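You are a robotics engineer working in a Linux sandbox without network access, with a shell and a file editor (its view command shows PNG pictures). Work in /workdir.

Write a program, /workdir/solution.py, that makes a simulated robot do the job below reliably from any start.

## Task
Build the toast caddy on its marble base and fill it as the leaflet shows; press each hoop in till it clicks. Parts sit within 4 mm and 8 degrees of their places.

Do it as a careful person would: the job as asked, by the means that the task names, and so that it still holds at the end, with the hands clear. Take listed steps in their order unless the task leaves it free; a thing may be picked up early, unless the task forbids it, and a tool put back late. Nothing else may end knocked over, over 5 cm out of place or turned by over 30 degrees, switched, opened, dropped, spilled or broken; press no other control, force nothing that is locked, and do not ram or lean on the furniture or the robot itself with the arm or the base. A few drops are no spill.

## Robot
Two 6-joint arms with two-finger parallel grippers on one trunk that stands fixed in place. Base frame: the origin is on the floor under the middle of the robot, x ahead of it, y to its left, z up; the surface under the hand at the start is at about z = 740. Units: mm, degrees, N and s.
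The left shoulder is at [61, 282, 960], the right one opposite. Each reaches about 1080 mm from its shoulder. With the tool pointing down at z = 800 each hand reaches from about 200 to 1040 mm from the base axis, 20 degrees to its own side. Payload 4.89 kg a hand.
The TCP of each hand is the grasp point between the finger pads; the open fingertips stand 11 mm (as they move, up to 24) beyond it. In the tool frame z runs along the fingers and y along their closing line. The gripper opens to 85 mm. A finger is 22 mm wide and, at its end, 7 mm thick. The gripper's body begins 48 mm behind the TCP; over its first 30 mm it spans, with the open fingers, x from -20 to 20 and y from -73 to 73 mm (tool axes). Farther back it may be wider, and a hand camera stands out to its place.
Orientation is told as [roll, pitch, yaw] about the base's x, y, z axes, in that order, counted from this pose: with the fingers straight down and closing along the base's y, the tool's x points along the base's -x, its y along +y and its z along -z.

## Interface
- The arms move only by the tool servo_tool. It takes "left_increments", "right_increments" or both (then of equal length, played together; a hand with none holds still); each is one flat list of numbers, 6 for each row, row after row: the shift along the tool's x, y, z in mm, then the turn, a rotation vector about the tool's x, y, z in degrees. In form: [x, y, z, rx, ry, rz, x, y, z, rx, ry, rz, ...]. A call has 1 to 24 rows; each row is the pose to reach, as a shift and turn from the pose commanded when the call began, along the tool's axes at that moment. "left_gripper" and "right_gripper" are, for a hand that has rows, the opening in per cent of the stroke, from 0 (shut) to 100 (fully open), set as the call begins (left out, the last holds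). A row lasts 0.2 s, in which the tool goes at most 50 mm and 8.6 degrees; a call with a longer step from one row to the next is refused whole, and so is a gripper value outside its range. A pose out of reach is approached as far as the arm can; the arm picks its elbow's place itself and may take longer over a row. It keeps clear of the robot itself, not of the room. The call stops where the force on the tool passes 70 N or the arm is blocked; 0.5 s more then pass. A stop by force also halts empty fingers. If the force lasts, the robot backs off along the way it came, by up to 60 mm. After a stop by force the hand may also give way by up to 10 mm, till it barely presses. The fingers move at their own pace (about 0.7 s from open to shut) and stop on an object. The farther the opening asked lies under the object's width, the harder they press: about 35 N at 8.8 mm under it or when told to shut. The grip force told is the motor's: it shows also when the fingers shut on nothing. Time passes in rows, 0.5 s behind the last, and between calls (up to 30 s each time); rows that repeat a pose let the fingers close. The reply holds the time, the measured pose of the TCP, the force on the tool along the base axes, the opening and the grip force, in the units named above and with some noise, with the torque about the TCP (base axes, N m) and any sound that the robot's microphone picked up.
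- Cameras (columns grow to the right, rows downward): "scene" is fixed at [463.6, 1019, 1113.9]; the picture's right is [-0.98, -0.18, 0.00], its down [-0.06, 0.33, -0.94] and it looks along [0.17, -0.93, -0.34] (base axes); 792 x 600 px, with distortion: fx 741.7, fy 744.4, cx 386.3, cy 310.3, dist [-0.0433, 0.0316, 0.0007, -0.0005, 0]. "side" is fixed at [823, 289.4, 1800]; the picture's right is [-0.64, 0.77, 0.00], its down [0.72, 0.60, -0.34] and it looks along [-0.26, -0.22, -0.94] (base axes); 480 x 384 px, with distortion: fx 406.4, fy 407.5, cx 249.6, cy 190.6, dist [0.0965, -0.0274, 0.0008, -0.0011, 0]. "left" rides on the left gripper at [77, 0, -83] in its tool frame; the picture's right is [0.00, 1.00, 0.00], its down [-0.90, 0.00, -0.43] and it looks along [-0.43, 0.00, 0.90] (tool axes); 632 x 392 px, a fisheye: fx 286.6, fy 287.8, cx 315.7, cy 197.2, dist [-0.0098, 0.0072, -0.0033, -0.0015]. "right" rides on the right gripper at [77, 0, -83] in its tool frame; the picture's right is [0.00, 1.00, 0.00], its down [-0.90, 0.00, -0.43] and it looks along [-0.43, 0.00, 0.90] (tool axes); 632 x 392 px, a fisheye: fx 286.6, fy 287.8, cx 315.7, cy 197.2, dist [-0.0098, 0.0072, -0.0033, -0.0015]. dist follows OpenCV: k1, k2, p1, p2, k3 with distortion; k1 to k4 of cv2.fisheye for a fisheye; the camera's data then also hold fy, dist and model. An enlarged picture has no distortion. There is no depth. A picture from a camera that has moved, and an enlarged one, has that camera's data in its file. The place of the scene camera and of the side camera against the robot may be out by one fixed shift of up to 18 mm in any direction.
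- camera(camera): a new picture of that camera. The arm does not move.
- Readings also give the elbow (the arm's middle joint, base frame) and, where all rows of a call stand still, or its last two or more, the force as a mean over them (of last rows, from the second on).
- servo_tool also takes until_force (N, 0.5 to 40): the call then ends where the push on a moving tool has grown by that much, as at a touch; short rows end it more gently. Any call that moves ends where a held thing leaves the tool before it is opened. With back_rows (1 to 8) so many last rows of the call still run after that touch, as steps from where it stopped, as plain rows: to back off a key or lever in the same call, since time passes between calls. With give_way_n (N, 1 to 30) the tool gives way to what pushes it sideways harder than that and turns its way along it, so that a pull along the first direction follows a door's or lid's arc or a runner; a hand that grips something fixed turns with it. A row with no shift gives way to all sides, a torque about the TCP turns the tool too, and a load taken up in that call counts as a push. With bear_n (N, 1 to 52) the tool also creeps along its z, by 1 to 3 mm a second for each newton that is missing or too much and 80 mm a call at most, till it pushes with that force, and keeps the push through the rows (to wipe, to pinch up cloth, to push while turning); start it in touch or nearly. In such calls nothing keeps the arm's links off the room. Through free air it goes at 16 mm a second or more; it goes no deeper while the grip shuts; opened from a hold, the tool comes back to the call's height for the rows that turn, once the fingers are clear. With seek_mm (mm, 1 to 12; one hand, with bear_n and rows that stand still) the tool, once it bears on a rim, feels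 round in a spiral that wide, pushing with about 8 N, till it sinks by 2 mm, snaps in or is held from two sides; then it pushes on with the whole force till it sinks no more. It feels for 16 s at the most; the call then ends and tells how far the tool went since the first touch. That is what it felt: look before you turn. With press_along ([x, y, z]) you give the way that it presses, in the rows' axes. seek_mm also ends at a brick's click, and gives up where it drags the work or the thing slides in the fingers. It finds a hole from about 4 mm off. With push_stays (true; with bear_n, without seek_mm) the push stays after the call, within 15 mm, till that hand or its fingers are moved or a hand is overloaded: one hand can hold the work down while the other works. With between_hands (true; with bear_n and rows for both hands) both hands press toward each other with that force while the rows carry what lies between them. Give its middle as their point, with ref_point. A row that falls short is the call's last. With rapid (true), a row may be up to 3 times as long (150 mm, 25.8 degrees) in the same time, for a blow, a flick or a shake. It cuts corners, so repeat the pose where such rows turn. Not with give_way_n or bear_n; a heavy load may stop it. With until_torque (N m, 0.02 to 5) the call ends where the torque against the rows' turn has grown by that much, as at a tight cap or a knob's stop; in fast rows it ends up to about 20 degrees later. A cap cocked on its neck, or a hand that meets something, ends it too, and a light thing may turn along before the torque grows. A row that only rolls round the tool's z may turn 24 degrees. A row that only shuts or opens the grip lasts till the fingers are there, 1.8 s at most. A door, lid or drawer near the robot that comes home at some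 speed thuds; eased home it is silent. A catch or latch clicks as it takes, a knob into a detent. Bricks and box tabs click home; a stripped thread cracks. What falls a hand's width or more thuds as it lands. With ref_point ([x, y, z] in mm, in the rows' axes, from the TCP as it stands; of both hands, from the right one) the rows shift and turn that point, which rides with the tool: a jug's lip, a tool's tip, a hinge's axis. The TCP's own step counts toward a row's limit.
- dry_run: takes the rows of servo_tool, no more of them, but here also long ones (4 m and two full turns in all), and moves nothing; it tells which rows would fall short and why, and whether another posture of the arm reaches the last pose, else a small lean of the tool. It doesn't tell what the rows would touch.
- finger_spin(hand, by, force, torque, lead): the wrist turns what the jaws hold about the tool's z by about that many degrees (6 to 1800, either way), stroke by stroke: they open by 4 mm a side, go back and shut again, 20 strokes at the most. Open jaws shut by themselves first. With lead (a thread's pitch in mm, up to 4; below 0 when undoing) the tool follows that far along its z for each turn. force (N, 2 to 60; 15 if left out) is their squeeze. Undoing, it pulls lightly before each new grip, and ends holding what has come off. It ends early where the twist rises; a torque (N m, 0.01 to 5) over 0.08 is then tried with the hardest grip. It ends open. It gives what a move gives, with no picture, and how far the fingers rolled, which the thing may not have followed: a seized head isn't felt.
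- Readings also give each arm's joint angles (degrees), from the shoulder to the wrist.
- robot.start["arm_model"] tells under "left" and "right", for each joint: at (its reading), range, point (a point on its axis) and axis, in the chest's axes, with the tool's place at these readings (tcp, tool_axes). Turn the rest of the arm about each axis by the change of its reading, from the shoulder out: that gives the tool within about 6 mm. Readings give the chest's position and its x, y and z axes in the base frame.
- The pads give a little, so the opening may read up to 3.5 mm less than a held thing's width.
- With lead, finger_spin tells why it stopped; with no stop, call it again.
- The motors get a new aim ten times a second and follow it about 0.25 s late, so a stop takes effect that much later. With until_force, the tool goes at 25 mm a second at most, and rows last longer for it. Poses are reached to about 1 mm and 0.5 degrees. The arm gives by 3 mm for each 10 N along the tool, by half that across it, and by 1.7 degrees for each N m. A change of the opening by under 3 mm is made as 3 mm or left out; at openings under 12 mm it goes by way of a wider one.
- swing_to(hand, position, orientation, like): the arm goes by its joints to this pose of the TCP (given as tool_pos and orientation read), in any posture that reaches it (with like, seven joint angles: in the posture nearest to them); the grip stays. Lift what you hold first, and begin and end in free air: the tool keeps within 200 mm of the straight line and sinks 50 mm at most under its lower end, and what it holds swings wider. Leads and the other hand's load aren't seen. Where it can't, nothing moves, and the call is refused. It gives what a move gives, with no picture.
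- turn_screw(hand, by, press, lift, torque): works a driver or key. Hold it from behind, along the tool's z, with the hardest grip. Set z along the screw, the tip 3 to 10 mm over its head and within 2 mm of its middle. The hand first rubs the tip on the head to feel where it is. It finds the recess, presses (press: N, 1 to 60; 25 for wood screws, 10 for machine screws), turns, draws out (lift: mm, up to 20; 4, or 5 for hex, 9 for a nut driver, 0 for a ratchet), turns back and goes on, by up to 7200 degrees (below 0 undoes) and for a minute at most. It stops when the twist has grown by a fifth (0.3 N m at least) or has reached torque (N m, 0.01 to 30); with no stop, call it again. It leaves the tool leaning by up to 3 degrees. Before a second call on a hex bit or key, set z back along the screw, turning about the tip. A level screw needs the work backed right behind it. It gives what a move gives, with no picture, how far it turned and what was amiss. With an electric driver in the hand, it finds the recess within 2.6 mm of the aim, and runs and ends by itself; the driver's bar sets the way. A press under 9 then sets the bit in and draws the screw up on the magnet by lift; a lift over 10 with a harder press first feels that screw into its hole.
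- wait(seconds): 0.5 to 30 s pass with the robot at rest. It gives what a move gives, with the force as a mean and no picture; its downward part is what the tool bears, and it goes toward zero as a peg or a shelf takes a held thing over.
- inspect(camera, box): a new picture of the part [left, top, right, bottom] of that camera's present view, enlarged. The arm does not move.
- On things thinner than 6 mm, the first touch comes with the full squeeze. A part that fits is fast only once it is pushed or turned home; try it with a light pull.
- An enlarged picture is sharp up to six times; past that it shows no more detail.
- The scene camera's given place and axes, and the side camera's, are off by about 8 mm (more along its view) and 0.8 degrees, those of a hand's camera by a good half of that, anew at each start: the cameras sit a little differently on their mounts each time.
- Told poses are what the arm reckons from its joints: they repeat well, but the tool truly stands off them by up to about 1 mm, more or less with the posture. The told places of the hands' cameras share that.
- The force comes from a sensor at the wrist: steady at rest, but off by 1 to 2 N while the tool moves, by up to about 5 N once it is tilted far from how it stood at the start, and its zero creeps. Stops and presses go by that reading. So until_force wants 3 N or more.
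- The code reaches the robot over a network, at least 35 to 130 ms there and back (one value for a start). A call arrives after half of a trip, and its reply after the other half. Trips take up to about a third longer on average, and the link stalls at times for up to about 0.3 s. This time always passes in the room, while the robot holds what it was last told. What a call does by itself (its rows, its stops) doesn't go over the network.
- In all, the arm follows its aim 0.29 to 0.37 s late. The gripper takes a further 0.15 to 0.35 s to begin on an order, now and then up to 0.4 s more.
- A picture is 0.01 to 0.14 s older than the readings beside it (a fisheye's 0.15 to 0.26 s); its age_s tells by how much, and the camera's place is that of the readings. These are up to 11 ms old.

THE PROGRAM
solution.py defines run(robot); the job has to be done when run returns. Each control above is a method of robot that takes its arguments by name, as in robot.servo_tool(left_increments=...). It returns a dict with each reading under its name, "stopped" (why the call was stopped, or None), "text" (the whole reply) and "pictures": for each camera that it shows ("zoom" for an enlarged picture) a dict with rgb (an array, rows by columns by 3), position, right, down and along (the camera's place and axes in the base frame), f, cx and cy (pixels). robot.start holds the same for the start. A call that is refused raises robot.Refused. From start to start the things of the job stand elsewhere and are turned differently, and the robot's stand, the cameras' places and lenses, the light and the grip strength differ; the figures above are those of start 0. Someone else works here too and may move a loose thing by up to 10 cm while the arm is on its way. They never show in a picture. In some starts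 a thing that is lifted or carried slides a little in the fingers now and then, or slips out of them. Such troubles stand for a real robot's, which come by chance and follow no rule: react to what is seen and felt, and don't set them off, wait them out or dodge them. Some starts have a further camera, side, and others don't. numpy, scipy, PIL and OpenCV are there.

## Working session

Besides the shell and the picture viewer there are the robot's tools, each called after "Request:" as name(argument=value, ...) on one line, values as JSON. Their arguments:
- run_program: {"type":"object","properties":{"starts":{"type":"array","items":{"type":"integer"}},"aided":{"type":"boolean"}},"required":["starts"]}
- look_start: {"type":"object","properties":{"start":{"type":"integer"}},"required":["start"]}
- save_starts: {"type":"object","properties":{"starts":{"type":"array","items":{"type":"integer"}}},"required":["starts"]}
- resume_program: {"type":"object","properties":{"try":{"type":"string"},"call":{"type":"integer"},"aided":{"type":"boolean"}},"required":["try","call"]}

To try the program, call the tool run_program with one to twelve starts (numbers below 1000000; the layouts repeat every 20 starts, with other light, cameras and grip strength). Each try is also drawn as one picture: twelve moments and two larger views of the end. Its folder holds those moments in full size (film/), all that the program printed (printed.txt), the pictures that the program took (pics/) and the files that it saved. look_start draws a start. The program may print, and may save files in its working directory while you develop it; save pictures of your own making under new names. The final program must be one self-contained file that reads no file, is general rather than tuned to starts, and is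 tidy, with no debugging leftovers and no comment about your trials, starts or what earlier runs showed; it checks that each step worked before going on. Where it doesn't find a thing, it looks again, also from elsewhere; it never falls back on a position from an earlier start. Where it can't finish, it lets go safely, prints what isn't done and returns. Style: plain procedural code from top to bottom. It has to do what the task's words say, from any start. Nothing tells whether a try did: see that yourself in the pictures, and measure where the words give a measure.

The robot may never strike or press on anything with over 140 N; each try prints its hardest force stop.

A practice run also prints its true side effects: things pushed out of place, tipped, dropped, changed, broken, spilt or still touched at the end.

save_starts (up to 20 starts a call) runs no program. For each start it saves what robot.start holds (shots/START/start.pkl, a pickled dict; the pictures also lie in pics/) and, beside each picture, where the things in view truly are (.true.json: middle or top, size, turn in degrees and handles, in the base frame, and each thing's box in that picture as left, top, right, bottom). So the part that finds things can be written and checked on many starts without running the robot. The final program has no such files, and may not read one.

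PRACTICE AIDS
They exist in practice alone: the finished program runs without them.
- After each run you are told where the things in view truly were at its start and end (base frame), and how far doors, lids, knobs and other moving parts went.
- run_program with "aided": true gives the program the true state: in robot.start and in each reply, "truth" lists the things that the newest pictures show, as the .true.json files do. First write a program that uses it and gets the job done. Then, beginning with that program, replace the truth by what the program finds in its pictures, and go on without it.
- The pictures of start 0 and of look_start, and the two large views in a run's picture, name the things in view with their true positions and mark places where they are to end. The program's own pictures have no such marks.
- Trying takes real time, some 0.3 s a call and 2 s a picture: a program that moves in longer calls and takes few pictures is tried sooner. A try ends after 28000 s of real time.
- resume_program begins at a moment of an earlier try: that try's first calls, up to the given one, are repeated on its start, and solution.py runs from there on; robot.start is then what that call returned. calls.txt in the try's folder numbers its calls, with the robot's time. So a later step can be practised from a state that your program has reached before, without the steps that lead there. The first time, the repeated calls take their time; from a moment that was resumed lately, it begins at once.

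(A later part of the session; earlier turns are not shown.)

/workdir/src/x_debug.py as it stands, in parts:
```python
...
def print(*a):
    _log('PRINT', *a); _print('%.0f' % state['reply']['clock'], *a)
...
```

```bash
cd /workdir; grep -v "registered\|refit_base" runs/020_start6/log.txt | awk '$1>=55 && $1<=232' | grep -v "FIT.*hoops_in_stand\|<listcomp>" | cut -c1-215 | grep -v "left_gripper': 100\|right_gripper': 100" | head -90
```

```text
  55.8 #29   servo left 5 {} [584.5, 186.3, 924.0] [-0.6, 0.0, 0.1] F [0.3, 0.2, -0.7] w 4.8 26.1   
  55.8 #29 DROPPING
  57.7 #30   servo left 5 {'left_gripper': 15.3} [639.1, 45.7, 923.6] [-0.2, 0.2, 7.1] F [0.1, 0.1, -0.3] w 12.8 0.1   
  59.3 #31   servo left 2 {'left_gripper': 0.0} [639.2, 46.1, 923.5] [-0.3, 0.1, 7.1] F [0.3, 0.2, -0.3] w 0.0 24.3   
  59.3 #31 PRINT hoop 1: the hoop slipped out of the fingers
  59.3 #31 > recover []
  60.6 #32   servo left 1 {'left_gripper': 18.2} [639.1, 46.1, 923.5] [-0.3, 0.1, 7.1] F [0.1, 0.0, -0.4] w 16.0 0.0   
  60.6 #32 > install ['hoop 1']
  60.6 #32 > pose_in_seat ['left', 'hoop 1']
  62.2 #33   servo left 4 {} [638.7, 46.9, 872.3] [-0.3, 0.1, 7.1] F [0.1, -0.2, 0.0] w 16.0 0.1   
  65.5 #36 FIT19 fit_or_widen hoop_outline [13, 14] sup 0.18 [637.5, 45.6, 745.1] [-1.4, -1.8, 7.0] delta [-1.6, -0.3, -1.1] [-1.4, -1.8, -0.0] ERR [24.3, -67.8, 18.2] true yaw -76.0 tilt 84
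  65.5 #36 FIT20 fit_or_widen hoop_outline [13, 14] sup 0.26 [635.6, 45.3, 738.7] [-1.2, -1.2, 6.8] delta [-3.4, -0.3, -7.5] [-1.2, -1.2, -0.2] ERR [22.9, -68.0, 11.9] true yaw -76.0 tilt 84
  68.6 #38 > examine_hoop []
  80.8 #43   servo right 13 {} [479.2, -499.9, 1040.7] [0.2, -0.1, 0.1] F [0.1, 0.4, -0.5] w 85.3 0.1   
  84.6 #45 FIT27 examine_hoop hoop_outline [16, 17, 18] sup 1.00 [644.2, 121.5, 757.2] [84.2, -7.1, -76.1] delta [0.8, -3.8, 1.6] [-5.6, -1.2, 1.0] ERR [0.1, 0.0, 0.6] true yaw -76.0 tilt 84
  84.6 #45 FIT28 examine_hoop hoop_outline [16, 17, 18] sup 1.00 [644.2, 121.5, 757.2] [84.1, -7.1, -76.1] delta [0.0, -0.0, 0.0] [-0.0, -0.0, -0.0] ERR [0.0, 0.0, 0.6] true yaw -76.0 tilt 84
  84.6 #45 FIT29 examine_hoop hoop_outline [16, 17, 18] sup 0.76 [644.0, 120.1, 751.2] [81.3, -15.3, -75.0] delta [1.0, -0.1, 1.1] [-2.2, -3.2, -3.0] ERR [-0.0, -1.0, -4.0] true yaw -76.0 tilt 84
  84.6 #45 FIT30 examine_hoop hoop_outline [16, 17, 18] sup 1.00 [644.2, 121.5, 757.1] [84.0, -7.1, -76.1] delta [0.3, 6.0, 0.4] [2.5, 0.2, -8.3] ERR [0.0, 0.0, 0.5] true yaw -76.0 tilt 84
  84.6 #45 FIT31 examine_hoop hoop_outline [16, 17, 18] sup 1.00 [644.2, 121.5, 757.2] [-84.1, 7.0, 103.8] delta [1.0, 2.4, 0.8] [1.7, -1.0, 4.3] ERR [0.0, 0.0, 0.6] true yaw -76.0 tilt 84
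  84.6 #45 FIT32 examine_hoop hoop_outline [16, 17, 18] sup 1.00 [644.2, 121.5, 757.2] [-84.1, 7.1, 103.8] delta [-0.0, 0.0, 0.0] [0.0, 0.0, 0.1] ERR [0.0, 0.0, 0.6] true yaw -76.0 tilt 84
  84.6 #45 FIT33 examine_hoop hoop_outline [16, 17, 18] sup 1.00 [644.2, 121.5, 757.2] [84.1, -7.1, -76.1] delta [2.3, -6.9, 0.7] [-6.4, -4.4, 7.1] ERR [0.0, 0.0, 0.6] true yaw -76.0 tilt 84
  84.6 #45 FIT34 examine_hoop hoop_outline [16, 17, 18] sup 1.00 [644.2, 121.5, 757.2] [84.1, -7.1, -76.1] delta [0.0, 0.0, -0.0] [0.0, 0.0, 0.0] ERR [0.0, 0.0, 0.6] true yaw -76.0 tilt 84
  84.6 #47 GRIP 5 left [644.2, 121.5, 757.2] [84.1, -7.1, -76.1] tool [624.4  86.3 785.9] yaw/tilt [13. -0.  6. -0.] open 32.0 clear 16.9 cpu 0.1
  84.6 #47 > pick ['hoop 1', 'left', 32.0]
  90.0 #48   servo left 13 {'left_gripper': 37.6} [631.0, 87.8, 872.2] [0.1, 5.4, 13.2] F [0.3, -0.2, 0.1] w 31.9 0.2   
  91.5 #49   servo left 4 {} [631.3, 87.9, 850.3] [0.1, 5.4, 13.2] F [0.3, 0.0, 0.2] w 31.9 0.1   
  95.0 #50   servo left 14 {'until_force': 5.0} [624.5, 85.8, 793.2] [0.1, 5.4, 13.2] F [0.5, 0.3, 0.1] w 31.9 0.0   
  95.0 #51 FIT35 pick hoop_outline [20] sup 1.00 [644.3, 121.5, 757.4] [83.7, -8.5, -76.0] delta [0.1, 0.2, -0.1] [-0.4, 0.0, 1.4] ERR [0.2, 0.0, 1.0] true yaw -76.0 tilt 84
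  97.5 #52   servo left 11 {'until_force': 4.0} [624.7, 85.8, 786.5] [0.1, 5.4, 13.2] F [0.1, 0.2, 0.7] w 31.9 0.3 stopped in row 8 (left hand): the force on the tool changed by as much as was asked; the commanded p
  99.0 #53   servo left 1 {'left_gripper': 0.0} [625.5, 86.1, 788.6] [-0.2, 5.7, 13.2] F [2.2, 0.5, 4.4] w 0.0 20.6   
 100.8 #54   servo left 1 {'left_gripper': 37.5} [625.5, 86.2, 788.8] [-0.2, 5.8, 13.2] F [0.2, 0.2, 0.0] w 31.9 0.1   
 100.8 #54 PRINT hoop 1: the fingers did not close on the hoop
 100.8 #54 > recover []
 102.8 #55   servo left 6 {} [624.3, 85.6, 870.2] [-0.2, 5.8, 13.2] F [0.1, -0.1, 0.0] w 31.9 0.1   
 102.8 #55 > install ['hoop 1']
 105.1 #57 > examine_hoop []
 117.7 #63 FIT42 examine_hoop hoop_outline [22, 23, 24] sup 1.00 [644.6, 117.7, 757.7] [85.3, -9.4, -80.6] delta [0.2, -0.5, 1.3] [-0.8, -1.1, -0.5] ERR [0.9, -0.3, 0.3] true yaw -81.0 tilt 86
 117.7 #63 FIT43 examine_hoop hoop_outline [22, 23, 24] sup 1.00 [644.6, 117.7, 757.6] [85.3, -9.4, -80.6] delta [-0.0, -0.0, 0.0] [-0.0, 0.0, -0.0] ERR [0.9, -0.3, 0.3] true yaw -81.0 tilt 86
 117.7 #63 FIT44 examine_hoop hoop_outline [22, 23, 24] sup 1.00 [644.6, 117.7, 757.6] [-85.3, 9.4, 99.4] delta [-0.1, 0.9, 0.6] [1.6, 1.2, 0.3] ERR [0.9, -0.3, 0.3] true yaw -81.0 tilt 86
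 117.7 #63 FIT45 examine_hoop hoop_outline [22, 23, 24] sup 1.00 [644.6, 117.6, 757.6] [-85.3, 9.4, 99.4] delta [-0.0, 0.0, -0.0] [0.0, 0.0, -0.0] ERR [0.9, -0.3, 0.3] true yaw -81.0 tilt 86
 117.7 #63 FIT46 examine_hoop hoop_outline [22, 23, 24] sup 1.00 [644.6, 117.7, 757.6] [85.3, -9.4, -80.6] delta [0.2, -0.1, 0.9] [-0.1, -1.4, -0.5] ERR [0.9, -0.3, 0.3] true yaw -81.0 tilt 86
 117.7 #63 FIT47 examine_hoop hoop_outline [22, 23, 24] sup 1.00 [644.6, 117.6, 757.6] [85.3, -9.4, -80.6] delta [0.0, -0.0, 0.0] [-0.0, -0.0, -0.0] ERR [0.9, -0.3, 0.3] true yaw -81.0 tilt 86
 117.7 #63 FIT48 examine_hoop hoop_outline [22, 23, 24] sup 1.00 [644.6, 117.6, 757.6] [-85.3, 9.4, 99.4] delta [0.7, 0.0, 0.5] [0.3, -0.4, 0.4] ERR [0.9, -0.3, 0.3] true yaw -81.0 tilt 86
 117.7 #63 FIT49 examine_hoop hoop_outline [22, 23, 24] sup 1.00 [644.6, 117.6, 757.6] [-85.3, 9.4, 99.4] delta [-0.0, -0.0, -0.0] [-0.0, 0.0, -0.0] ERR [0.9, -0.3, 0.3] true yaw -81.0 tilt 86
 117.7 #65 GRIP 5 left [644.6, 117.7, 757.6] [85.3, -9.4, -80.6] tool [634.4  86.2 785.8] yaw/tilt [ 9. -0.  5.  0.] open 32.0 clear 23.2 cpu 0.2
 117.7 #65 > pick ['hoop 1', 'left', 32.0]
 123.2 #66   servo left 13 {'left_gripper': 37.6} [639.5, 87.5, 872.7] [0.6, 4.5, 8.7] F [0.1, -0.5, -0.3] w 32.3 0.1   
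 124.8 #67   servo left 4 {} [640.1, 86.6, 851.3] [-0.1, 4.7, 8.6] F [-0.1, -0.3, 0.2] w 32.3 0.1   
 128.4 #68   servo left 14 {'until_force': 5.0} [634.8, 86.4, 792.1] [-0.1, 4.7, 8.6] F [0.3, -0.1, 0.4] w 32.3 0.1   
 128.4 #69 FIT50 pick hoop_outline [26] sup 1.00 [644.7, 117.8, 757.8] [85.4, -10.5, -80.5] delta [-0.1, 0.2, -0.1] [0.1, 0.1, 1.1] ERR [1.0, -0.2, 0.5] true yaw -81.0 tilt 86
 130.8 #70   servo left 11 {'until_force': 4.0} [634.1, 86.7, 786.7] [0.0, 4.7, 8.6] F [0.0, 0.1, 1.0] w 32.3 0.3 stopped in row 8 (left hand): the force on the tool changed by as much as was asked; the commanded po
 132.1 #71   servo left 1 {'left_gripper': 0.0} [634.2, 86.7, 786.8] [-0.1, 4.7, 8.6] F [0.4, -0.4, 0.8] w 0.0 20.0   
 133.7 #72   servo left 1 {'left_gripper': 38.0} [634.1, 86.7, 786.8] [-0.1, 4.7, 8.6] F [0.1, -0.3, -0.1] w 31.9 0.0   
 133.7 #72 PRINT hoop 1: the fingers did not close on the hoop
 133.7 #72 > recover []
 135.7 #73   servo left 6 {} [633.9, 87.7, 872.0] [-0.1, 4.7, 8.6] F [0.1, 0.1, -0.4] w 31.9 0.1   
 135.7 #73 > install ['hoop 1']
 138.0 #75 > examine_hoop []
 150.7 #81 FIT57 examine_hoop hoop_outline [28, 29, 30] sup 1.00 [639.0, 121.4, 760.1] [-89.7, 14.1, 106.8] delta [0.4, 0.2, 0.6] [1.3, -0.1, -0.9] ERR [0.2, -0.2, 0.3] true yaw -73.0 tilt 90
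 150.7 #81 FIT58 examine_hoop hoop_outline [28, 29, 30] sup 1.00 [639.0, 121.3, 760.1] [-89.7, 14.1, 106.8] delta [-0.0, 0.0, 0.0] [0.1, 0.0, -0.0] ERR [0.2, -0.2, 0.3] true yaw -73.0 tilt 90
 150.7 #81 FIT59 examine_hoop hoop_outline [28, 29, 30] sup 1.00 [639.0, 121.4, 760.1] [89.7, -14.1, -73.2] delta [0.7, -1.3, 1.0] [-1.0, -2.1, 0.7] ERR [0.2, -0.2, 0.3] true yaw -73.0 tilt 90
 150.7 #81 FIT60 examine_hoop hoop_outline [28, 29, 30] sup 1.00 [639.0, 121.3, 760.1] [89.7, -14.1, -73.2] delta [0.0, 0.0, 0.0] [0.0, -0.0, -0.0] ERR [0.2, -0.2, 0.3] true yaw -73.0 tilt 90
 150.7 #81 FIT61 examine_hoop hoop_outline [28, 29, 30] sup 1.00 [639.0, 121.3, 760.1] [-89.7, 14.1, 106.8] delta [-0.2, 0.3, 0.7] [0.5, 0.6, -1.9] ERR [0.2, -0.2, 0.3] true yaw -73.0 tilt 90
 150.7 #81 FIT62 examine_hoop hoop_outline [28, 29, 30] sup 1.00 [639.0, 121.4, 760.1] [-89.7, 14.1, 106.8] delta [0.0, 0.0, 0.0] [0.0, -0.0, -0.0] ERR [0.2, -0.2, 0.3] true yaw -73.0 tilt 90
 150.7 #81 FIT63 examine_hoop hoop_outline [28, 29, 30] sup 1.00 [639.0, 121.3, 760.1] [-89.7, 14.1, 106.8] delta [0.2, -0.2, 0.9] [-0.0, -0.1, 2.5] ERR [0.2, -0.2, 0.3] true yaw -73.0 tilt 90
 150.7 #81 FIT64 examine_hoop hoop_outline [28, 29, 30] sup 1.00 [639.0, 121.3, 760.1] [-89.7, 14.1, 106.8] delta [-0.0, -0.0, 0.0] [0.0, 0.0, 0.1] ERR [0.2, -0.2, 0.3] true yaw -73.0 tilt 90
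 150.7 #83 GRIP 5 left [639.0, 121.3, 760.1] [89.7, -14.1, -73.2] tool [618.8  84.9 789.6] yaw/tilt [17. -0.  0. -0.] open 32.0 clear 50.0 cpu 0.1
 150.7 #83 > pick ['hoop 1', 'left', 32.0]
 155.9 #84   servo left 12 {'left_gripper': 37.6} [618.2, 85.8, 872.4] [0.3, 0.3, 16.8] F [0.3, -0.4, -0.1] w 32.3 0.0   
 157.4 #85   servo left 4 {} [618.8, 84.8, 854.5] [0.3, 0.2, 16.9] F [-0.1, -0.3, -0.1] w 32.3 0.1   
 161.0 #86   servo left 14 {'until_force': 5.0} [619.0, 84.8, 796.8] [0.3, 0.3, 16.9] F [0.1, -0.2, 0.2] w 32.3 0.1   
 161.0 #87 FIT65 pick hoop_outline [32] sup 1.00 [639.1, 121.1, 760.3] [90.0, -14.8, -73.2] delta [0.3, 0.1, -0.0] [0.3, 0.0, 0.6] ERR [0.3, -0.4, 0.3] true yaw -73.0 tilt 90
 164.1 #88   servo left 11 {'until_force': 4.0} [619.0, 84.8, 785.9] [0.3, 0.3, 16.9] F [0.3, 0.0, 0.4] w 32.3 0.1 stopped in row 11 (left hand): the force on the tool changed by as much as was asked; the commanded 
 165.9 #89   servo left 1 {'left_gripper': 0.0} [618.5, 84.9, 786.7] [0.3, 0.3, 16.9] F [0.4, 0.0, -0.6] w 4.8 26.9 stopped in row 1 (left hand): the force on the tool passed its limit at 70 N (the readings are from
 165.9 #89 PRINT hoop 1: stopped in row 1 (left hand): the force on the tool passed its limit at 70 N (the readings are from after the stop); the commanded pose is now the measured one
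 165.9 #89 > recover []
 167.8 #90   servo left 1 {'left_gripper': 18.2} [618.4, 84.9, 786.8] [0.3, 0.3, 16.9] F [-0.1, 0.0, -0.4] w 16.0 0.1   
 169.7 #91   servo left 6 {} [618.1, 84.7, 872.2] [0.3, 0.3, 16.9] F [0.4, 0.0, -0.2] w 16.0 0.1   
 169.7 #91 > install ['hoop 1']
 172.1 #93 > examine_hoop []
 184.9 #99 FIT72 examine_hoop hoop_outline [34, 35, 36] sup 1.00 [636.7, 119.8, 759.8] [89.9, -12.8, -73.9] delta [1.6, 0.2, 0.7] [-0.7, -3.6, -0.6] ERR [-0.2, -0.3, 0.8] true yaw -74.0 tilt 90
 184.9 #99 FIT73 examine_hoop hoop_outline [34, 35, 36] sup 1.00 [636.7, 119.8, 759.7] [89.8, -12.8, -74.0] delta [0.0, -0.0, -0.0] [-0.0, -0.1, -0.0] ERR [-0.2, -0.3, 0.8] true yaw -74.0 tilt 90
 184.9 #99 FIT74 examine_hoop hoop_outline [34, 35, 36] sup 1.00 [636.7, 119.8, 759.8] [89.9, -12.8, -74.0] delta [-0.2, -1.7, 0.6] [-2.3, -0.5, -0.6] ERR [-0.2, -0.3, 0.8] true yaw -74.0 tilt 90
 184.9 #99 FIT75 examine_hoop hoop_outline [34, 35, 36] sup 1.00 [636.7, 119.8, 759.7] [89.8, -12.7, -74.0] delta [0.0, -0.1, 0.0] [-0.1, 0.0, -0.0] ERR [-0.2, -0.3, 0.8] true yaw -74.0 tilt 90
 184.9 #99 FIT76 examine_hoop hoop_outline [34, 35, 36] sup 1.00 [636.7, 119.8, 759.8] [89.9, -12.8, -74.0] delta [0.1, -0.2, 0.9] [-2.2, -0.2, -1.8] ERR [-0.2, -0.3, 0.8] true yaw -74.0 tilt 90
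 184.9 #99 FIT77 examine_hoop hoop_outline [34, 35, 36] sup 1.00 [636.7, 119.8, 759.7] [89.9, -12.8, -74.0] delta [0.0, -0.1, 0.0] [-0.1, -0.0, 0.0] ERR [-0.2, -0.3, 0.8] true yaw -74.0 tilt 90
 184.9 #99 FIT78 examine_hoop hoop_outline [34, 35, 36] sup 1.00 [636.7, 119.8, 759.7] [89.9, -12.8, -74.0] delta [-1.0, 0.8, 1.2] [-0.2, 0.9, -0.8] ERR [-0.2, -0.3, 0.8] true yaw -74.0 tilt 90
 184.9 #99 FIT79 examine_hoop hoop_outline [34, 35, 36] sup 1.00 [636.7, 119.8, 759.7] [89.8, -12.7, -74.0] delta [-0.0, -0.0, 0.0] [-0.0, 0.0, -0.0] ERR [-0.2, -0.3, 0.8] true yaw -74.0 tilt 90
 184.9 #101 GRIP 5 left [636.7, 119.8, 759.7] [89.8, -12.8, -74.0] tool [616.   83.4 788.4] yaw/tilt [16. -0.  0.  0.] open 32.0 clear 50.0 cpu 0.1
 184.9 #101 > pick ['hoop 1', 'left', 32.0]
```

```bash
cd /workdir && cat > dev/picks.py <<'E'
import sys,glob,re
for run in sorted(glob.glob('/workdir/runs/'+sys.argv[1]+'*')):
    L=open(run+'/log.txt').read().split('\n'); print('==',run[-11:])
    for i,l in enumerate(L):
        if 'PRINT' in l: print('    ',re.sub(r'#\d+ PRINT','',l)[:110])
        if ' GRIP ' in l and (len(sys.argv)>2 or not re.search(r'\] \[-?\d\.\d, -?\d\.\d, ',l)):
            print(re.sub(r'#\d+ GRIP|cpu.*','',l))
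            for j in range(i+1,len(L)):
                if "_gripper': 0.0" in L[j]:
                    for k in (j-2,j-1,j,j+1):
                        if 'servo' in L[k]: print('      ',re.sub(r'.*servo|stopped in row \d+ \(\w+ hand\): the force on the tool| by as much.*','',L[k])[:120])
                    break
                if 'PRINT' in L[j]: break
E
python3 dev/picks.py 020
```

```text
== /020_start1
       56.4  hoop 1: the hoop slipped out of the fingers
  97.5  5 left [522.2, 210.3, 746.6] [89.5, -10.1, -10.8] tool [490.  199.3 763.4] yaw/tilt [79. -0.  1.  0.] open 32.0 clear 20.8 
        left 11 {'until_force': 4.0} [490.1, 200.0, 763.7] [0.0, 0.7, 78.9] F [0.1, -0.7, 1.3] w 32.0 0.0  changed
        left 1 {'left_gripper': 0.0} [490.0, 200.0, 764.5] [-0.1, 0.7, 78.9] F [-0.3, 0.1, 2.8] w 4.7 31.8   
        left 9 {'until_force': 10} [489.7, 200.2, 795.8] [0.0, 0.7, 78.9] F [0.2, -0.2, -0.8] w 4.7 32.3   
      114.8  hoop 1: the hoop slipped out of the fingers
 130.8  5 left [502.9, 235.3, 741.3] [89.7, -0.1, -7.7] tool [470.9 222.6 763.3] yaw/tilt [82. -0.  0.  0.] open 32.0 clear 30.2 
        left 11 {'until_force': 4.0} [471.0, 222.1, 763.9] [0.1, 0.2, 82.5] F [-0.2, -0.3, 1.2] w 32.0 0.0  changed
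        left 1 {'left_gripper': 0.0} [471.1, 222.1, 764.1] [0.1, 0.2, 82.5] F [-0.2, -0.6, 2.1] w 4.7 31.9   
        left 9 {'until_force': 10} [471.1, 222.3, 795.6] [0.1, 0.2, 82.5] F [-0.1, 0.1, -1.2] w 4.7 31.8   
      254.5  hoop 3: the hoop slipped out of the fingers
      302.6  hoop 4: the hoop slipped out of the fingers
      322.1  hoop 4: the hoop does not come free
      384.7  hoop 5: the hoop slipped out of the fingers
 405.4  1 left [614.8, 380.2, 766.3] [-90.3, 0.2, -45.0] tool [648.1 371.1 788.1] yaw/tilt [45. -0.  0.  0.] open 32.0 clear 50.0 
        left 11 {'until_force': 4.0} [648.0, 371.0, 787.8] [0.0, 0.4, 45.2] F [-0.2, -0.2, 1.0] w 31.6 0.0  changed
        left 1 {'left_gripper': 0.0} [647.9, 371.2, 788.6] [0.0, 0.4, 45.2] F [-1.7, -1.1, 5.3] w 4.7 32.2   
        left 9 {'until_force': 10} [648.2, 372.0, 819.8] [0.0, 0.4, 45.3] F [0.1, -0.1, -0.4] w 4.7 32.0   
      449.1  hoop 5: the hoop slipped out of the fingers
 490.1  1 left [368.1, 213.6, 741.6] [90.8, 0.5, 36.9] tool [402.5 217.7 763.1] yaw/tilt [-53.   0.   1.  -0.] open 32.0 clear 50.0 
        left 11 {'until_force': 4.0} [402.0, 217.8, 763.8] [0.1, 0.5, -53.1] F [0.6, -0.2, 0.8] w 32.4 0.0  changed
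        left 1 {'left_gripper': 0.0} [402.0, 217.8, 764.5] [0.1, 0.5, -53.2] F [-0.5, -0.4, 1.7] w 4.7 31.7   
        left 9 {'until_force': 10} [402.0, 217.8, 795.3] [0.1, 0.5, -53.1] F [0.1, -0.3, -1.1] w 4.7 32.1   
      560.4  The caddy is built and filled.
== /020_start3
       57.7  hoop 1: the hoop slipped out of the fingers
 103.2  5 left [302.5, 176.2, 743.0] [90.2, 0.1, 8.2] tool [275.3 155.1 765. ] yaw/tilt [-82.   0.   0.   0.] open 32.0 clear 50.0 
        left 11 {'until_force': 4.0} [275.8, 154.7, 763.5] [-0.1, 0.4, -81.8] F [-0.1, -0.2, 0.9] w 32.5 0.1  changed
        left 1 {'left_gripper': 0.0} [275.8, 154.6, 764.3] [-0.1, 0.4, -81.8] F [-0.6, 0.3, 2.9] w 4.7 38.7   
        left 9 {'until_force': 10} [275.6, 154.4, 795.8] [-0.1, 0.4, -81.8] F [0.2, 0.0, -0.5] w 4.7 38.6   
      195.2  hoop 2: the hoop slipped out of the fingers
      246.2  hoop 3: the hoop slipped out of the fingers
      284.5  hoop 4: the hoop slipped out of the fingers
      338.3  hoop 5: the hoop slipped out of the fingers
      393.0  The caddy is built and filled.
== /020_start6
       59.3  hoop 1: the hoop slipped out of the fingers
  84.6  5 left [644.2, 121.5, 757.2] [84.1, -7.1, -76.1] tool [624.4  86.3 785.9] yaw/tilt [13. -0.  6. -0.] open 32.0 clear 16.9 
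        left 11 {'until_force': 4.0} [624.7, 85.8, 786.5] [0.1, 5.4, 13.2] F [0.1, 0.2, 0.7] w 31.9 0.3  changed
        left 1 {'left_gripper': 0.0} [625.5, 86.1, 788.6] [-0.2, 5.7, 13.2] F [2.2, 0.5, 4.4] w 0.0 20.6   
        left 1 {'left_gripper': 37.5} [625.5, 86.2, 788.8] [-0.2, 5.8, 13.2] F [0.2, 0.2, 0.0] w 31.9 0.1   
      100.8  hoop 1: the fingers did not close on the hoop
 117.7  5 left [644.6, 117.7, 757.6] [85.3, -9.4, -80.6] tool [634.4  86.2 785.8] yaw/tilt [ 9. -0.  5.  0.] open 32.0 clear 23.2 
        left 11 {'until_force': 4.0} [634.1, 86.7, 786.7] [0.0, 4.7, 8.6] F [0.0, 0.1, 1.0] w 32.3 0.3  changed
        left 1 {'left_gripper': 0.0} [634.2, 86.7, 786.8] [-0.1, 4.7, 8.6] F [0.4, -0.4, 0.8] w 0.0 20.0   
        left 1 {'left_gripper': 38.0} [634.1, 86.7, 786.8] [-0.1, 4.7, 8.6] F [0.1, -0.3, -0.1] w 31.9 0.0   
      133.7  hoop 1: the fingers did not close on the hoop
 150.7  5 left [639.0, 121.3, 760.1] [89.7, -14.1, -73.2] tool [618.8  84.9 789.6] yaw/tilt [17. -0.  0. -0.] open 32.0 clear 50.0 
        left 11 {'until_force': 4.0} [619.0, 84.8, 785.9] [0.3, 0.3, 16.9] F [0.3, 0.0, 0.4] w 32.3 0.1  changed
        left 1 {'left_gripper': 0.0} [618.5, 84.9, 786.7] [0.3, 0.3, 16.9] F [0.4, 0.0, -0.6] w 4.8 26.9  passed its limit at 7
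      165.9  hoop 1: stopped in row 1 (left hand): the force on the tool passed its limit at 70 N (the readings are
 184.9  5 left [636.7, 119.8, 759.7] [89.8, -12.8, -74.0] tool [616.   83.4 788.4] yaw/tilt [16. -0.  0.  0.] open 32.0 clear 50.0 
        left 11 {'until_force': 4.0} [616.9, 83.7, 785.9] [-0.1, 0.1, 16.1] F [-0.2, 0.0, 0.3] w 31.9 0.3  changed
        left 1 {'left_gripper': 0.0} [616.8, 83.8, 786.4] [-0.1, 0.2, 16.1] F [-0.1, 0.3, 1.8] w 4.8 27.2   
        left 9 {'until_force': 10} [616.3, 83.7, 817.8] [-0.1, 0.1, 16.1] F [-0.1, -0.5, -0.6] w 4.8 27.1   
      278.5  hoop 2: the hoop slipped out of the fingers
      326.8  hoop 3: the hoop slipped out of the fingers
      371.1  hoop 4: the hoop slipped out of the fingers
 390.4  2 left [589.2, 365.3, 767.5] [89.9, 0.4, 9.7] tool [564.7 330.7 789.7] yaw/tilt [-80.   0.  -0.   0.] open 32.0 clear 23.6 
        left 11 {'until_force': 4.0} [564.7, 330.4, 787.8] [0.0, -0.2, -80.2] F [-0.3, -0.1, 0.1] w 31.9 0.1  changed
        left 1 {'left_gripper': 0.0} [564.8, 330.3, 788.5] [0.0, -0.1, -80.2] F [-1.3, -0.2, 4.8] w 4.8 27.0   
        left 9 {'until_force': 10} [564.3, 330.8, 819.8] [0.0, -0.2, -80.2] F [0.2, -0.5, -0.6] w 4.8 27.3   
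      493.6  hoop 5: the hoop slipped out of the fingers
      549.7  The caddy is built and filled.
```

```bash
cd /workdir && grep -h "DROPPING\|PRINT" runs/020_start1/log.txt | cut -c1-80 | tr '\n' ';'; echo; grep -v "registered\|refit_base" runs/020_start1/log.txt | awk '$1>=296 && $1<=345' | cut -c1-235 | head -50
```

```text
  53.3 #29 DROPPING;  56.4 #31 PRINT hoop 1: the hoop slipped out of the fingers; 114.8 #63 PRINT hoop 1: the hoop slipped out of the fingers; 251.5 #148 DROPPING; 254.5 #150 PRINT hoop 3: the hoop slipped out of the fingers; 299.2 #174 DROPPING; 302.6 #176 PRINT hoop 4: the hoop slipped out of the fingers; 322.1 #189 PRINT hoop 4: the hoop does not come free; 381.4 #228 DROPPING; 384.7 #230 PRINT hoop 5: the hoop slipped out of the fingers; 445.5 #262 DROPPING; 449.1 #264 PRINT hoop 5: the hoop slipped out of the fingers; 560.4 #325 PRINT The caddy is built and filled.;
 296.8 #173   servo left 1 {'left_gripper': 0.0} [624.0, 345.9, 826.0] [-0.7, -0.1, 1.8] F [0.0, -0.1, -0.3] w 4.7 31.4   
 299.2 #174   servo left 9 {'until_force': 10} [624.3, 346.6, 857.8] [-0.7, -0.1, 1.8] F [0.1, -0.2, -0.5] w 4.7 31.6   
 299.2 #174 > put_in ['left', 'hoop 4']
 299.2 #174 DROPPING
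 300.9 #175   servo left 5 {'left_gripper': 15.3} [624.1, 346.6, 923.3] [-0.7, -0.1, 1.9] F [0.0, 0.0, -0.5] w 12.9 0.1   
 302.6 #176   servo left 2 {'left_gripper': 0.0} [623.9, 346.6, 923.4] [-0.7, -0.1, 1.9] F [-0.2, 0.4, -0.5] w 0.0 28.0   
 302.6 #176 PRINT hoop 4: the hoop slipped out of the fingers
 302.6 #176 > recover []
 303.9 #177   servo left 1 {'left_gripper': 18.2} [624.3, 346.3, 922.8] [-0.7, -0.1, 1.9] F [0.0, -0.1, -0.4] w 16.0 0.1   
 305.5 #178   servo right 1 {'right_gripper': 18.2} [652.8, -15.9, 836.8] [0.1, -0.2, -87.8] F [0.0, -0.6, 0.6] w 16.0 0.0   
 307.0 #179   servo right 4 {} [652.6, -15.6, 866.5] [0.1, -0.2, -87.8] F [0.0, -0.1, -0.8] w 16.0 0.1   
 307.0 #179 > install ['hoop 4']
 309.1 #180   servo left 7 {'left_gripper': 100.0} [575.2, 266.8, 953.0] [0.1, -4.4, 31.8] F [0.4, 0.4, -0.5] w 85.0 0.0   
 309.1 #181 FIT103 hoops_in_stand stand_outline [54] sup 0.98 [625.9, 294.7, 763.9] [0.0, -0.0, 1.7] delta [-0.0, -0.2, 0.0] [0.0, -0.0, 0.0] 
 309.1 #181 FIT104 hoops_in_stand hoop_outline [54] sup 0.08 [628.9, 195.1, 749.8] [-5.5, -0.0, 1.9] delta [0.0, 0.3, -0.1] [-5.5, -0.0, 0.1] ERR [-0.2, -150.7, -10.1] true yaw -5.0 tilt 9
 309.1 #181 FIT105 hoops_in_stand hoop_outline [54] sup 0.08 [627.1, 244.9, 749.9] [-5.3, -0.0, 1.8] delta [-0.3, 0.1, -0.0] [-5.3, -0.0, 0.0] ERR [-2.0, -101.1, -10.1] true yaw -5.0 tilt 9
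 309.1 #181 FIT106 hoops_in_stand hoop_outline [54] sup 0.11 [625.3, 296.1, 749.9] [3.6, 0.0, 1.4] delta [-0.6, 1.4, -0.1] [3.6, 0.0, -0.4] ERR [-3.7, -54.9, -10.0] true yaw -5.0 tilt 9
 309.1 #181 FIT107 hoops_in_stand hoop_outline [54] sup 0.67 [626.7, 343.4, 750.2] [-9.6, 0.6, 0.9] delta [2.2, -1.4, 0.3] [-9.6, 0.6, -0.9] ERR [-2.1, -0.1, -10.1] true yaw -5.0 tilt 9
 309.1 #181 FIT108 hoops_in_stand hoop_outline [54] sup 1.00 [622.6, 394.2, 749.8] [0.3, -0.1, 2.1] delta [-0.3, -0.5, -0.1] [0.3, -0.1, 0.3] ERR [-0.5, -2.0, 0.0] true yaw 1.0 tilt 0
 309.1 #182 GRIP 2 left [626.7, 343.4, 750.2] [-9.6, 0.6, 0.9] tool [627.2 356.  824.6] yaw/tilt [  1. -10.   1.   0.] open 32.0 clear 10.6 cpu 0.0
 309.1 #182 > pick ['hoop 4', 'left', 32.0]
 311.4 #183   servo left 7 {'left_gripper': 37.6} [628.3, 367.2, 888.5] [-9.7, 0.7, 0.9] F [-1.0, 0.1, -0.2] w 31.6 0.0   
 315.1 #184   servo left 15 {'until_force': 5.0} [626.9, 355.5, 825.1] [-9.6, 0.7, 1.0] F [-0.7, -0.1, 0.0] w 31.6 0.1   
 315.1 #185 FIT109 pick hoop_outline [55] sup 0.48 [626.5, 343.4, 750.2] [-9.5, 0.4, -0.3] delta [-0.2, 0.0, -0.0] [0.2, 0.0, -1.2] ERR [-2.2, -0.1, -10.1] true yaw -5.0 tilt 9
 316.6 #186   servo left 1 {'left_gripper': 0.0} [626.5, 355.4, 825.5] [-9.7, 0.5, 0.3] F [-3.3, -1.7, 2.8] w 4.7 31.8   
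 318.7 #187   servo left 9 {'until_force': 10} [626.7, 355.8, 848.4] [-9.6, 0.7, 0.5] F [-1.1, 0.6, -8.5] w 4.7 31.5 stopped in row 8 (left hand): the force on the tool changed by as much as was asked; the commanded pose now li  
 320.8 #188   servo left 7 {'until_force': 5.0} [628.1, 355.5, 827.9] [-9.6, 0.6, 0.5] F [-0.5, 0.3, -5.6] w 4.7 31.5 stopped in row 7 (left hand): the force on the tool changed by as much as was asked; the commanded pose now li  
 322.1 #189   servo left 1 {'left_gripper': 16.5} [628.2, 355.5, 828.1] [-9.6, 0.6, 0.5] F [-0.3, 0.3, 0.2] w 14.0 0.0   
 322.1 #189 PRINT hoop 4: the hoop does not come free
 322.1 #189 > recover []
 323.6 #190   servo left 4 {} [627.6, 355.6, 871.7] [-9.6, 0.5, 0.5] F [-0.7, 0.3, -0.4] w 14.0 0.1   
 324.9 #191   servo right 3 {} [652.8, -15.8, 872.0] [0.1, -0.2, -87.8] F [0.1, -0.3, -0.3] w 16.0 0.2   
 324.9 #191 > install ['hoop 4']
 326.9 #192   servo left 7 {'left_gripper': 100.0} [575.6, 266.9, 952.4] [-0.2, -4.6, 31.8] F [-0.1, 0.6, 0.1] w 85.0 0.1   
 326.9 #193 FIT110 hoops_in_stand stand_outline [56] sup 0.97 [625.0, 303.0, 763.9] [0.0, -0.0, 2.0] delta [-0.6, 8.3, 0.0] [0.0, -0.0, 0.2] 
 326.9 #193 FIT111 hoops_in_stand hoop_outline [56] sup 0.08 [628.4, 203.8, 750.0] [-4.2, -0.1, 2.1] delta [0.0, 0.7, 0.0] [-4.2, -0.1, 0.1] ERR [4.3, -145.8, 0.1] true yaw 2.0 tilt 4
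 326.9 #193 FIT112 hoops_in_stand hoop_outline [56] sup 0.08 [626.3, 253.1, 749.9] [-6.2, 0.0, 2.2] delta [-0.4, 0.1, 0.0] [-6.2, 0.0, 0.2] ERR [2.2, -95.3, -0.1] true yaw 2.0 tilt 4
 326.9 #193 FIT113 hoops_in_stand hoop_outline [56] sup 0.07 [624.5, 303.8, 749.9] [1.5, 0.0, 1.7] delta [-0.5, 0.8, 0.0] [1.5, 0.0, -0.3] ERR [0.6, -49.0, 0.1] true yaw 2.0 tilt 4
 326.9 #193 FIT114 hoops_in_stand hoop_outline [56] sup 0.94 [622.9, 353.0, 749.8] [3.6, 0.0, 2.2] delta [-0.4, 0.0, -0.1] [3.6, 0.0, 0.2] ERR [-1.0, -1.0, -0.0] true yaw 2.0 tilt 4
 326.9 #193 FIT115 hoops_in_stand hoop_outline [56] sup 1.00 [621.3, 402.2, 749.8] [0.4, -0.2, 2.3] delta [-0.3, -0.7, -0.1] [0.4, -0.2, 0.3] ERR [-0.8, -2.0, -0.0] true yaw 2.0 tilt 0
 326.9 #194 GRIP 2 left [622.9, 353.0, 749.8] [3.6, 0.0, 2.2] tool [623.1 348.3 825.2] yaw/tilt [ 2.  4.  0. -0.] open 32.0 clear 24.2 cpu 0.0
 326.9 #194 > pick ['hoop 4', 'left', 32.0]
 329.2 #195   servo left 7 {'left_gripper': 37.6} [622.8, 343.9, 890.3] [3.6, 0.1, 2.2] F [0.0, 0.0, 0.0] w 31.6 0.0   
 333.1 #196   servo left 16 {'until_force': 5.0} [623.0, 348.3, 825.0] [3.6, 0.1, 2.3] F [0.4, 0.3, 0.4] w 31.6 0.1   
 333.1 #197 FIT116 pick hoop_outline [57] sup 0.93 [622.6, 354.6, 749.9] [3.6, 0.0, 2.2] delta [-0.3, 1.5, -0.0] [0.0, -0.0, 0.0] ERR [-1.3, 0.5, 0.1] true yaw 2.0 tilt 4
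 334.4 #198   servo left 3 {} [622.5, 349.7, 825.1] [3.6, 0.1, 2.3] F [0.4, 0.4, 0.1] w 31.6 0.0   
 335.9 #199   servo left 1 {'left_gripper': 0.0} [622.5, 349.8, 825.1] [3.6, 0.1, 2.1] F [0.6, 0.0, 0.1] w 4.7 32.0   
 338.4 #200   servo left 9 {'until_force': 10} [622.5, 349.5, 857.1] [3.6, 0.1, 2.2] F [0.3, 0.1, -0.9] w 4.7 31.4   
 338.4 #200 > put_in ['left', 'hoop 4']
 340.0 #201   servo left 5 {} [622.3, 349.6, 923.8] [3.6, 0.1, 2.2] F [0.3, 0.7, -0.7] w 4.7 31.3   
```

```bash
cd /workdir && grep -v "registered\|refit_base" runs/020_start1/log.txt | awk '($1>=108 && $1<=116) || ($1>=142 && $1<=185)' | cut -c1-235 | head -60; grep -h "FIT.*hand_over" runs/020*/log.txt | cut -c1-200
```

```text
 108.7 #60   servo left 11 {'until_force': 4.0} [490.1, 200.0, 763.7] [0.0, 0.7, 78.9] F [0.1, -0.7, 1.3] w 32.0 0.0 stopped in row 7 (left hand): the force on the tool changed by as much as was asked; the commanded pose now li  
 110.1 #61   servo left 1 {'left_gripper': 0.0} [490.0, 200.0, 764.5] [-0.1, 0.7, 78.9] F [-0.3, 0.1, 2.8] w 4.7 31.8   
 112.6 #62   servo left 9 {'until_force': 10} [489.7, 200.2, 795.8] [0.0, 0.7, 78.9] F [0.2, -0.2, -0.8] w 4.7 32.3   
 112.6 #62 > hand_over ['left']
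 114.8 #63   servo left 8 {} [489.2, 200.1, 923.6] [-0.1, 0.7, 78.9] F [0.0, 0.6, -0.7] w 0.0 27.5 stopped in row 8 (left hand): the held thing left the tool; the commanded pose is now the measured one thud 
 114.8 #63 PRINT hoop 1: the hoop slipped out of the fingers
 114.8 #63 > recover []
 143.4 #80   servo left 1 {'left_gripper': 0.0} [471.1, 222.1, 764.1] [0.1, 0.2, 82.5] F [-0.2, -0.6, 2.1] w 4.7 31.9   
 145.9 #81   servo left 9 {'until_force': 10} [471.1, 222.3, 795.6] [0.1, 0.2, 82.5] F [-0.1, 0.1, -1.2] w 4.7 31.8   
 145.9 #81 > hand_over ['left']
 148.1 #82   servo left 8 {} [470.7, 223.3, 923.4] [0.1, 0.2, 82.5] F [0.2, 0.4, -0.8] w 4.7 32.4   
 150.6 #83   servo left 9 {} [469.5, -0.4, 925.5] [0.4, 45.5, 90.4] F [-3.3, 1.1, -0.6] w 4.7 31.4   
 150.6 #84 FIT59 hand_over hoop_outline [31] sup 0.82 [498.8, -4.4, 895.8] [44.2, -0.0, 0.6] delta [0.2, -1.3, -0.8] [-0.0, 0.4, 0.8] ERR [-1.0, -1.6, -1.4] true yaw -180.0 tilt 45
 153.8 #85   servo right 12 {'right_gripper': 37.6} [500.3, -133.5, 1028.7] [44.1, -0.1, 0.6] F [1.0, -1.3, -1.5] w 32.0 0.0   
 153.8 #86 FIT60 hand_over hoop_outline [32] sup 0.78 [498.0, -2.1, 898.0] [44.9, -0.3, -0.1] delta [-0.7, 3.2, -0.0] [0.7, -0.6, -0.3] ERR [-2.1, 0.4, 0.5] true yaw -180.0 tilt 45
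 155.3 #87   servo right 4 {} [497.2, -87.5, 983.7] [44.9, -0.4, -0.2] F [1.0, -1.3, -1.4] w 32.0 0.0   
 158.4 #88   servo right 12 {'until_force': 5.0} [497.3, -55.4, 951.3] [44.9, -0.4, -0.2] F [0.7, -1.4, -1.5] w 32.0 0.0   
 160.0 #89   servo right 1 {'right_gripper': 0.0} [497.4, -55.4, 951.3] [44.9, -0.4, -0.1] F [0.7, -1.4, -1.5] w 4.7 31.6   
 161.3 #90   servo left 1 {'left_gripper': 16.5} [469.6, -0.4, 924.1] [0.4, 45.5, 90.4] F [-3.3, 0.6, 0.2] w 14.0 0.0   
 163.1 #91   servo left 6 {} [468.9, 56.6, 980.8] [0.4, 45.5, 90.5] F [-3.4, -0.1, -0.2] w 14.0 0.1   
 167.2 #92   servo left 17 {} [481.6, 499.3, 1041.6] [0.4, -0.2, -0.4] F [0.1, -0.6, -0.3] w 14.0 0.0   
 167.2 #92 > put_in ['right', 'hoop 1']
 169.7 #93   servo right 9 {} [651.0, 31.2, 923.3] [0.2, 0.1, 2.3] F [-0.2, -0.4, -0.4] w 4.7 31.0   
 172.8 #95   servo left 12 {'left_gripper': 100.0} [579.1, 164.7, 927.7] [0.0, -32.6, -60.1] F [-2.2, 0.8, -0.6] w 85.0 0.1   
 172.8 #95 > line_up ['right', 'hoop 1']
 177.1 #96   servo right 18 {'until_force': 5.0} [651.6, 32.1, 843.9] [0.0, -0.2, 1.9] F [-0.5, -0.6, 0.2] w 4.7 31.6   
 177.1 #98 FIT64 fit_or_widen hoop_outline [34, 35] sup 0.69 [653.4, 31.5, 767.6] [-0.5, 0.6, 1.3] delta [1.3, -0.8, -1.0] [-0.4, 0.6, -0.5] ERR [-0.3, 0.7, -0.2] true yaw -178.0 tilt 1
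 178.6 #99   servo right 3 {} [648.5, 32.2, 844.6] [0.3, -0.9, 2.4] F [0.0, 0.2, -0.3] w 4.7 31.5   
 180.7 #100   servo right 8 {'until_force': 5.0} [648.4, 32.0, 823.1] [0.3, -0.9, 2.4] F [0.0, -0.3, 0.7] w 4.7 31.6 stopped in row 8 (right hand): the force on the tool changed by as much as was asked; the commanded pose now l  
 181.8 #101   servo right 2 {} [648.5, 32.1, 823.0] [0.3, -0.9, 2.4] F [-0.2, -0.7, 3.6] w 4.7 31.3   
 182.8 #102   servo right 2 {} [648.8, 32.3, 822.8] [0.3, -0.9, 2.3] F [-1.3, -1.2, 7.6] w 4.7 31.9   
 183.9 #103   servo right 2 {} [648.9, 31.8, 822.3] [0.3, -0.8, 2.3] F [-2.4, -2.5, 10.0] w 4.7 31.0  snap 
 150.6 #84 FIT59 hand_over hoop_outline [31] sup 0.82 [498.8, -4.4, 895.8] [44.2, -0.0, 0.6] delta [0.2, -1.3, -0.8] [-0.0, 0.4, 0.8] ERR [-1.0, -1.6, -1.4] true yaw -180.0 tilt 45
 153.8 #86 FIT60 hand_over hoop_outline [32] sup 0.78 [498.0, -2.1, 898.0] [44.9, -0.3, -0.1] delta [-0.7, 3.2, -0.0] [0.7, -0.6, -0.3] ERR [-2.1, 0.4, 0.5] true yaw -180.0 tilt 45
 428.7 #254 FIT146 hand_over hoop_outline [71] sup 0.56 [500.2, -4.9, 896.2] [-44.3, -0.7, 179.2] delta [-0.2, 0.5, 0.0] [0.3, 0.1, -0.5] ERR [0.2, -1.1, -0.1] true yaw 180.0 tilt 44
 431.9 #256 FIT147 hand_over hoop_outline [72] sup 0.83 [504.4, -2.9, 898.3] [44.8, 1.1, 0.4] delta [4.1, 3.0, 0.1] [0.5, 1.2, 0.6] ERR [5.0, 0.7, 1.8] true yaw 180.0 tilt 44
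 513.4 #298 FIT175 hand_over hoop_outline [85] sup 0.57 [440.3, -4.5, 894.9] [45.0, -0.0, 0.0] delta [-0.3, -0.5, -0.4] [-0.1, 0.1, 0.7] ERR [0.3, -0.9, -0.6] true yaw 180.0 tilt 45
 516.6 #300 FIT176 hand_over hoop_outline [86] sup 0.88 [440.0, -2.1, 897.2] [45.6, -0.8, -0.9] delta [-0.4, 3.3, -0.1] [0.6, -1.2, -0.1] ERR [-0.7, 0.2, 2.5] true yaw 180.0 tilt 45
 128.9 #68 FIT44 hand_over hoop_outline [26] sup 0.52 [499.4, -4.4, 894.4] [43.0, -1.0, -1.1] delta [0.9, -1.2, 0.2] [-1.4, -1.6, 0.8] ERR [-0.5, -0.1, -0.4] true yaw 0.0 tilt 44
 132.2 #70 FIT45 hand_over hoop_outline [27] sup 0.71 [495.1, -4.3, 894.2] [43.9, -1.3, -2.3] delta [-4.2, -0.0, -0.1] [0.8, -1.0, -0.7] ERR [-5.3, -0.3, -0.9] true yaw 0.0 tilt 44
 208.4 #111 FIT81 hand_over hoop_outline [39] sup 0.75 [440.7, 0.6, 882.6] [44.3, -8.4, 9.2] delta [-0.9, -2.1, -0.5] [0.1, 0.3, -1.4] ERR [-0.0, 0.2, -0.9] true yaw 9.0 tilt 45
 211.8 #113 FIT82 hand_over hoop_outline [40] sup 0.87 [442.0, 1.1, 883.2] [44.0, -8.9, 8.1] delta [1.4, 0.5, 0.1] [-0.5, -1.1, -0.4] ERR [0.6, 0.8, -0.2] true yaw 9.0 tilt 45
 422.0 #224 FIT137 hand_over hoop_outline [66] sup 0.73 [499.6, 4.3, 884.8] [44.6, 2.9, -2.8] delta [-0.3, -2.6, 0.5] [-0.9, -0.1, -3.3] ERR [-0.3, -0.1, 0.4] true yaw -2.0 tilt 45
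 425.3 #226 FIT138 hand_over hoop_outline [67] sup 0.70 [498.8, 2.5, 883.0] [41.9, 1.4, -3.8] delta [-0.7, -2.6, -0.1] [-2.6, -1.8, 0.4] ERR [-2.1, -0.7, -0.3] true yaw -2.0 tilt 45
```

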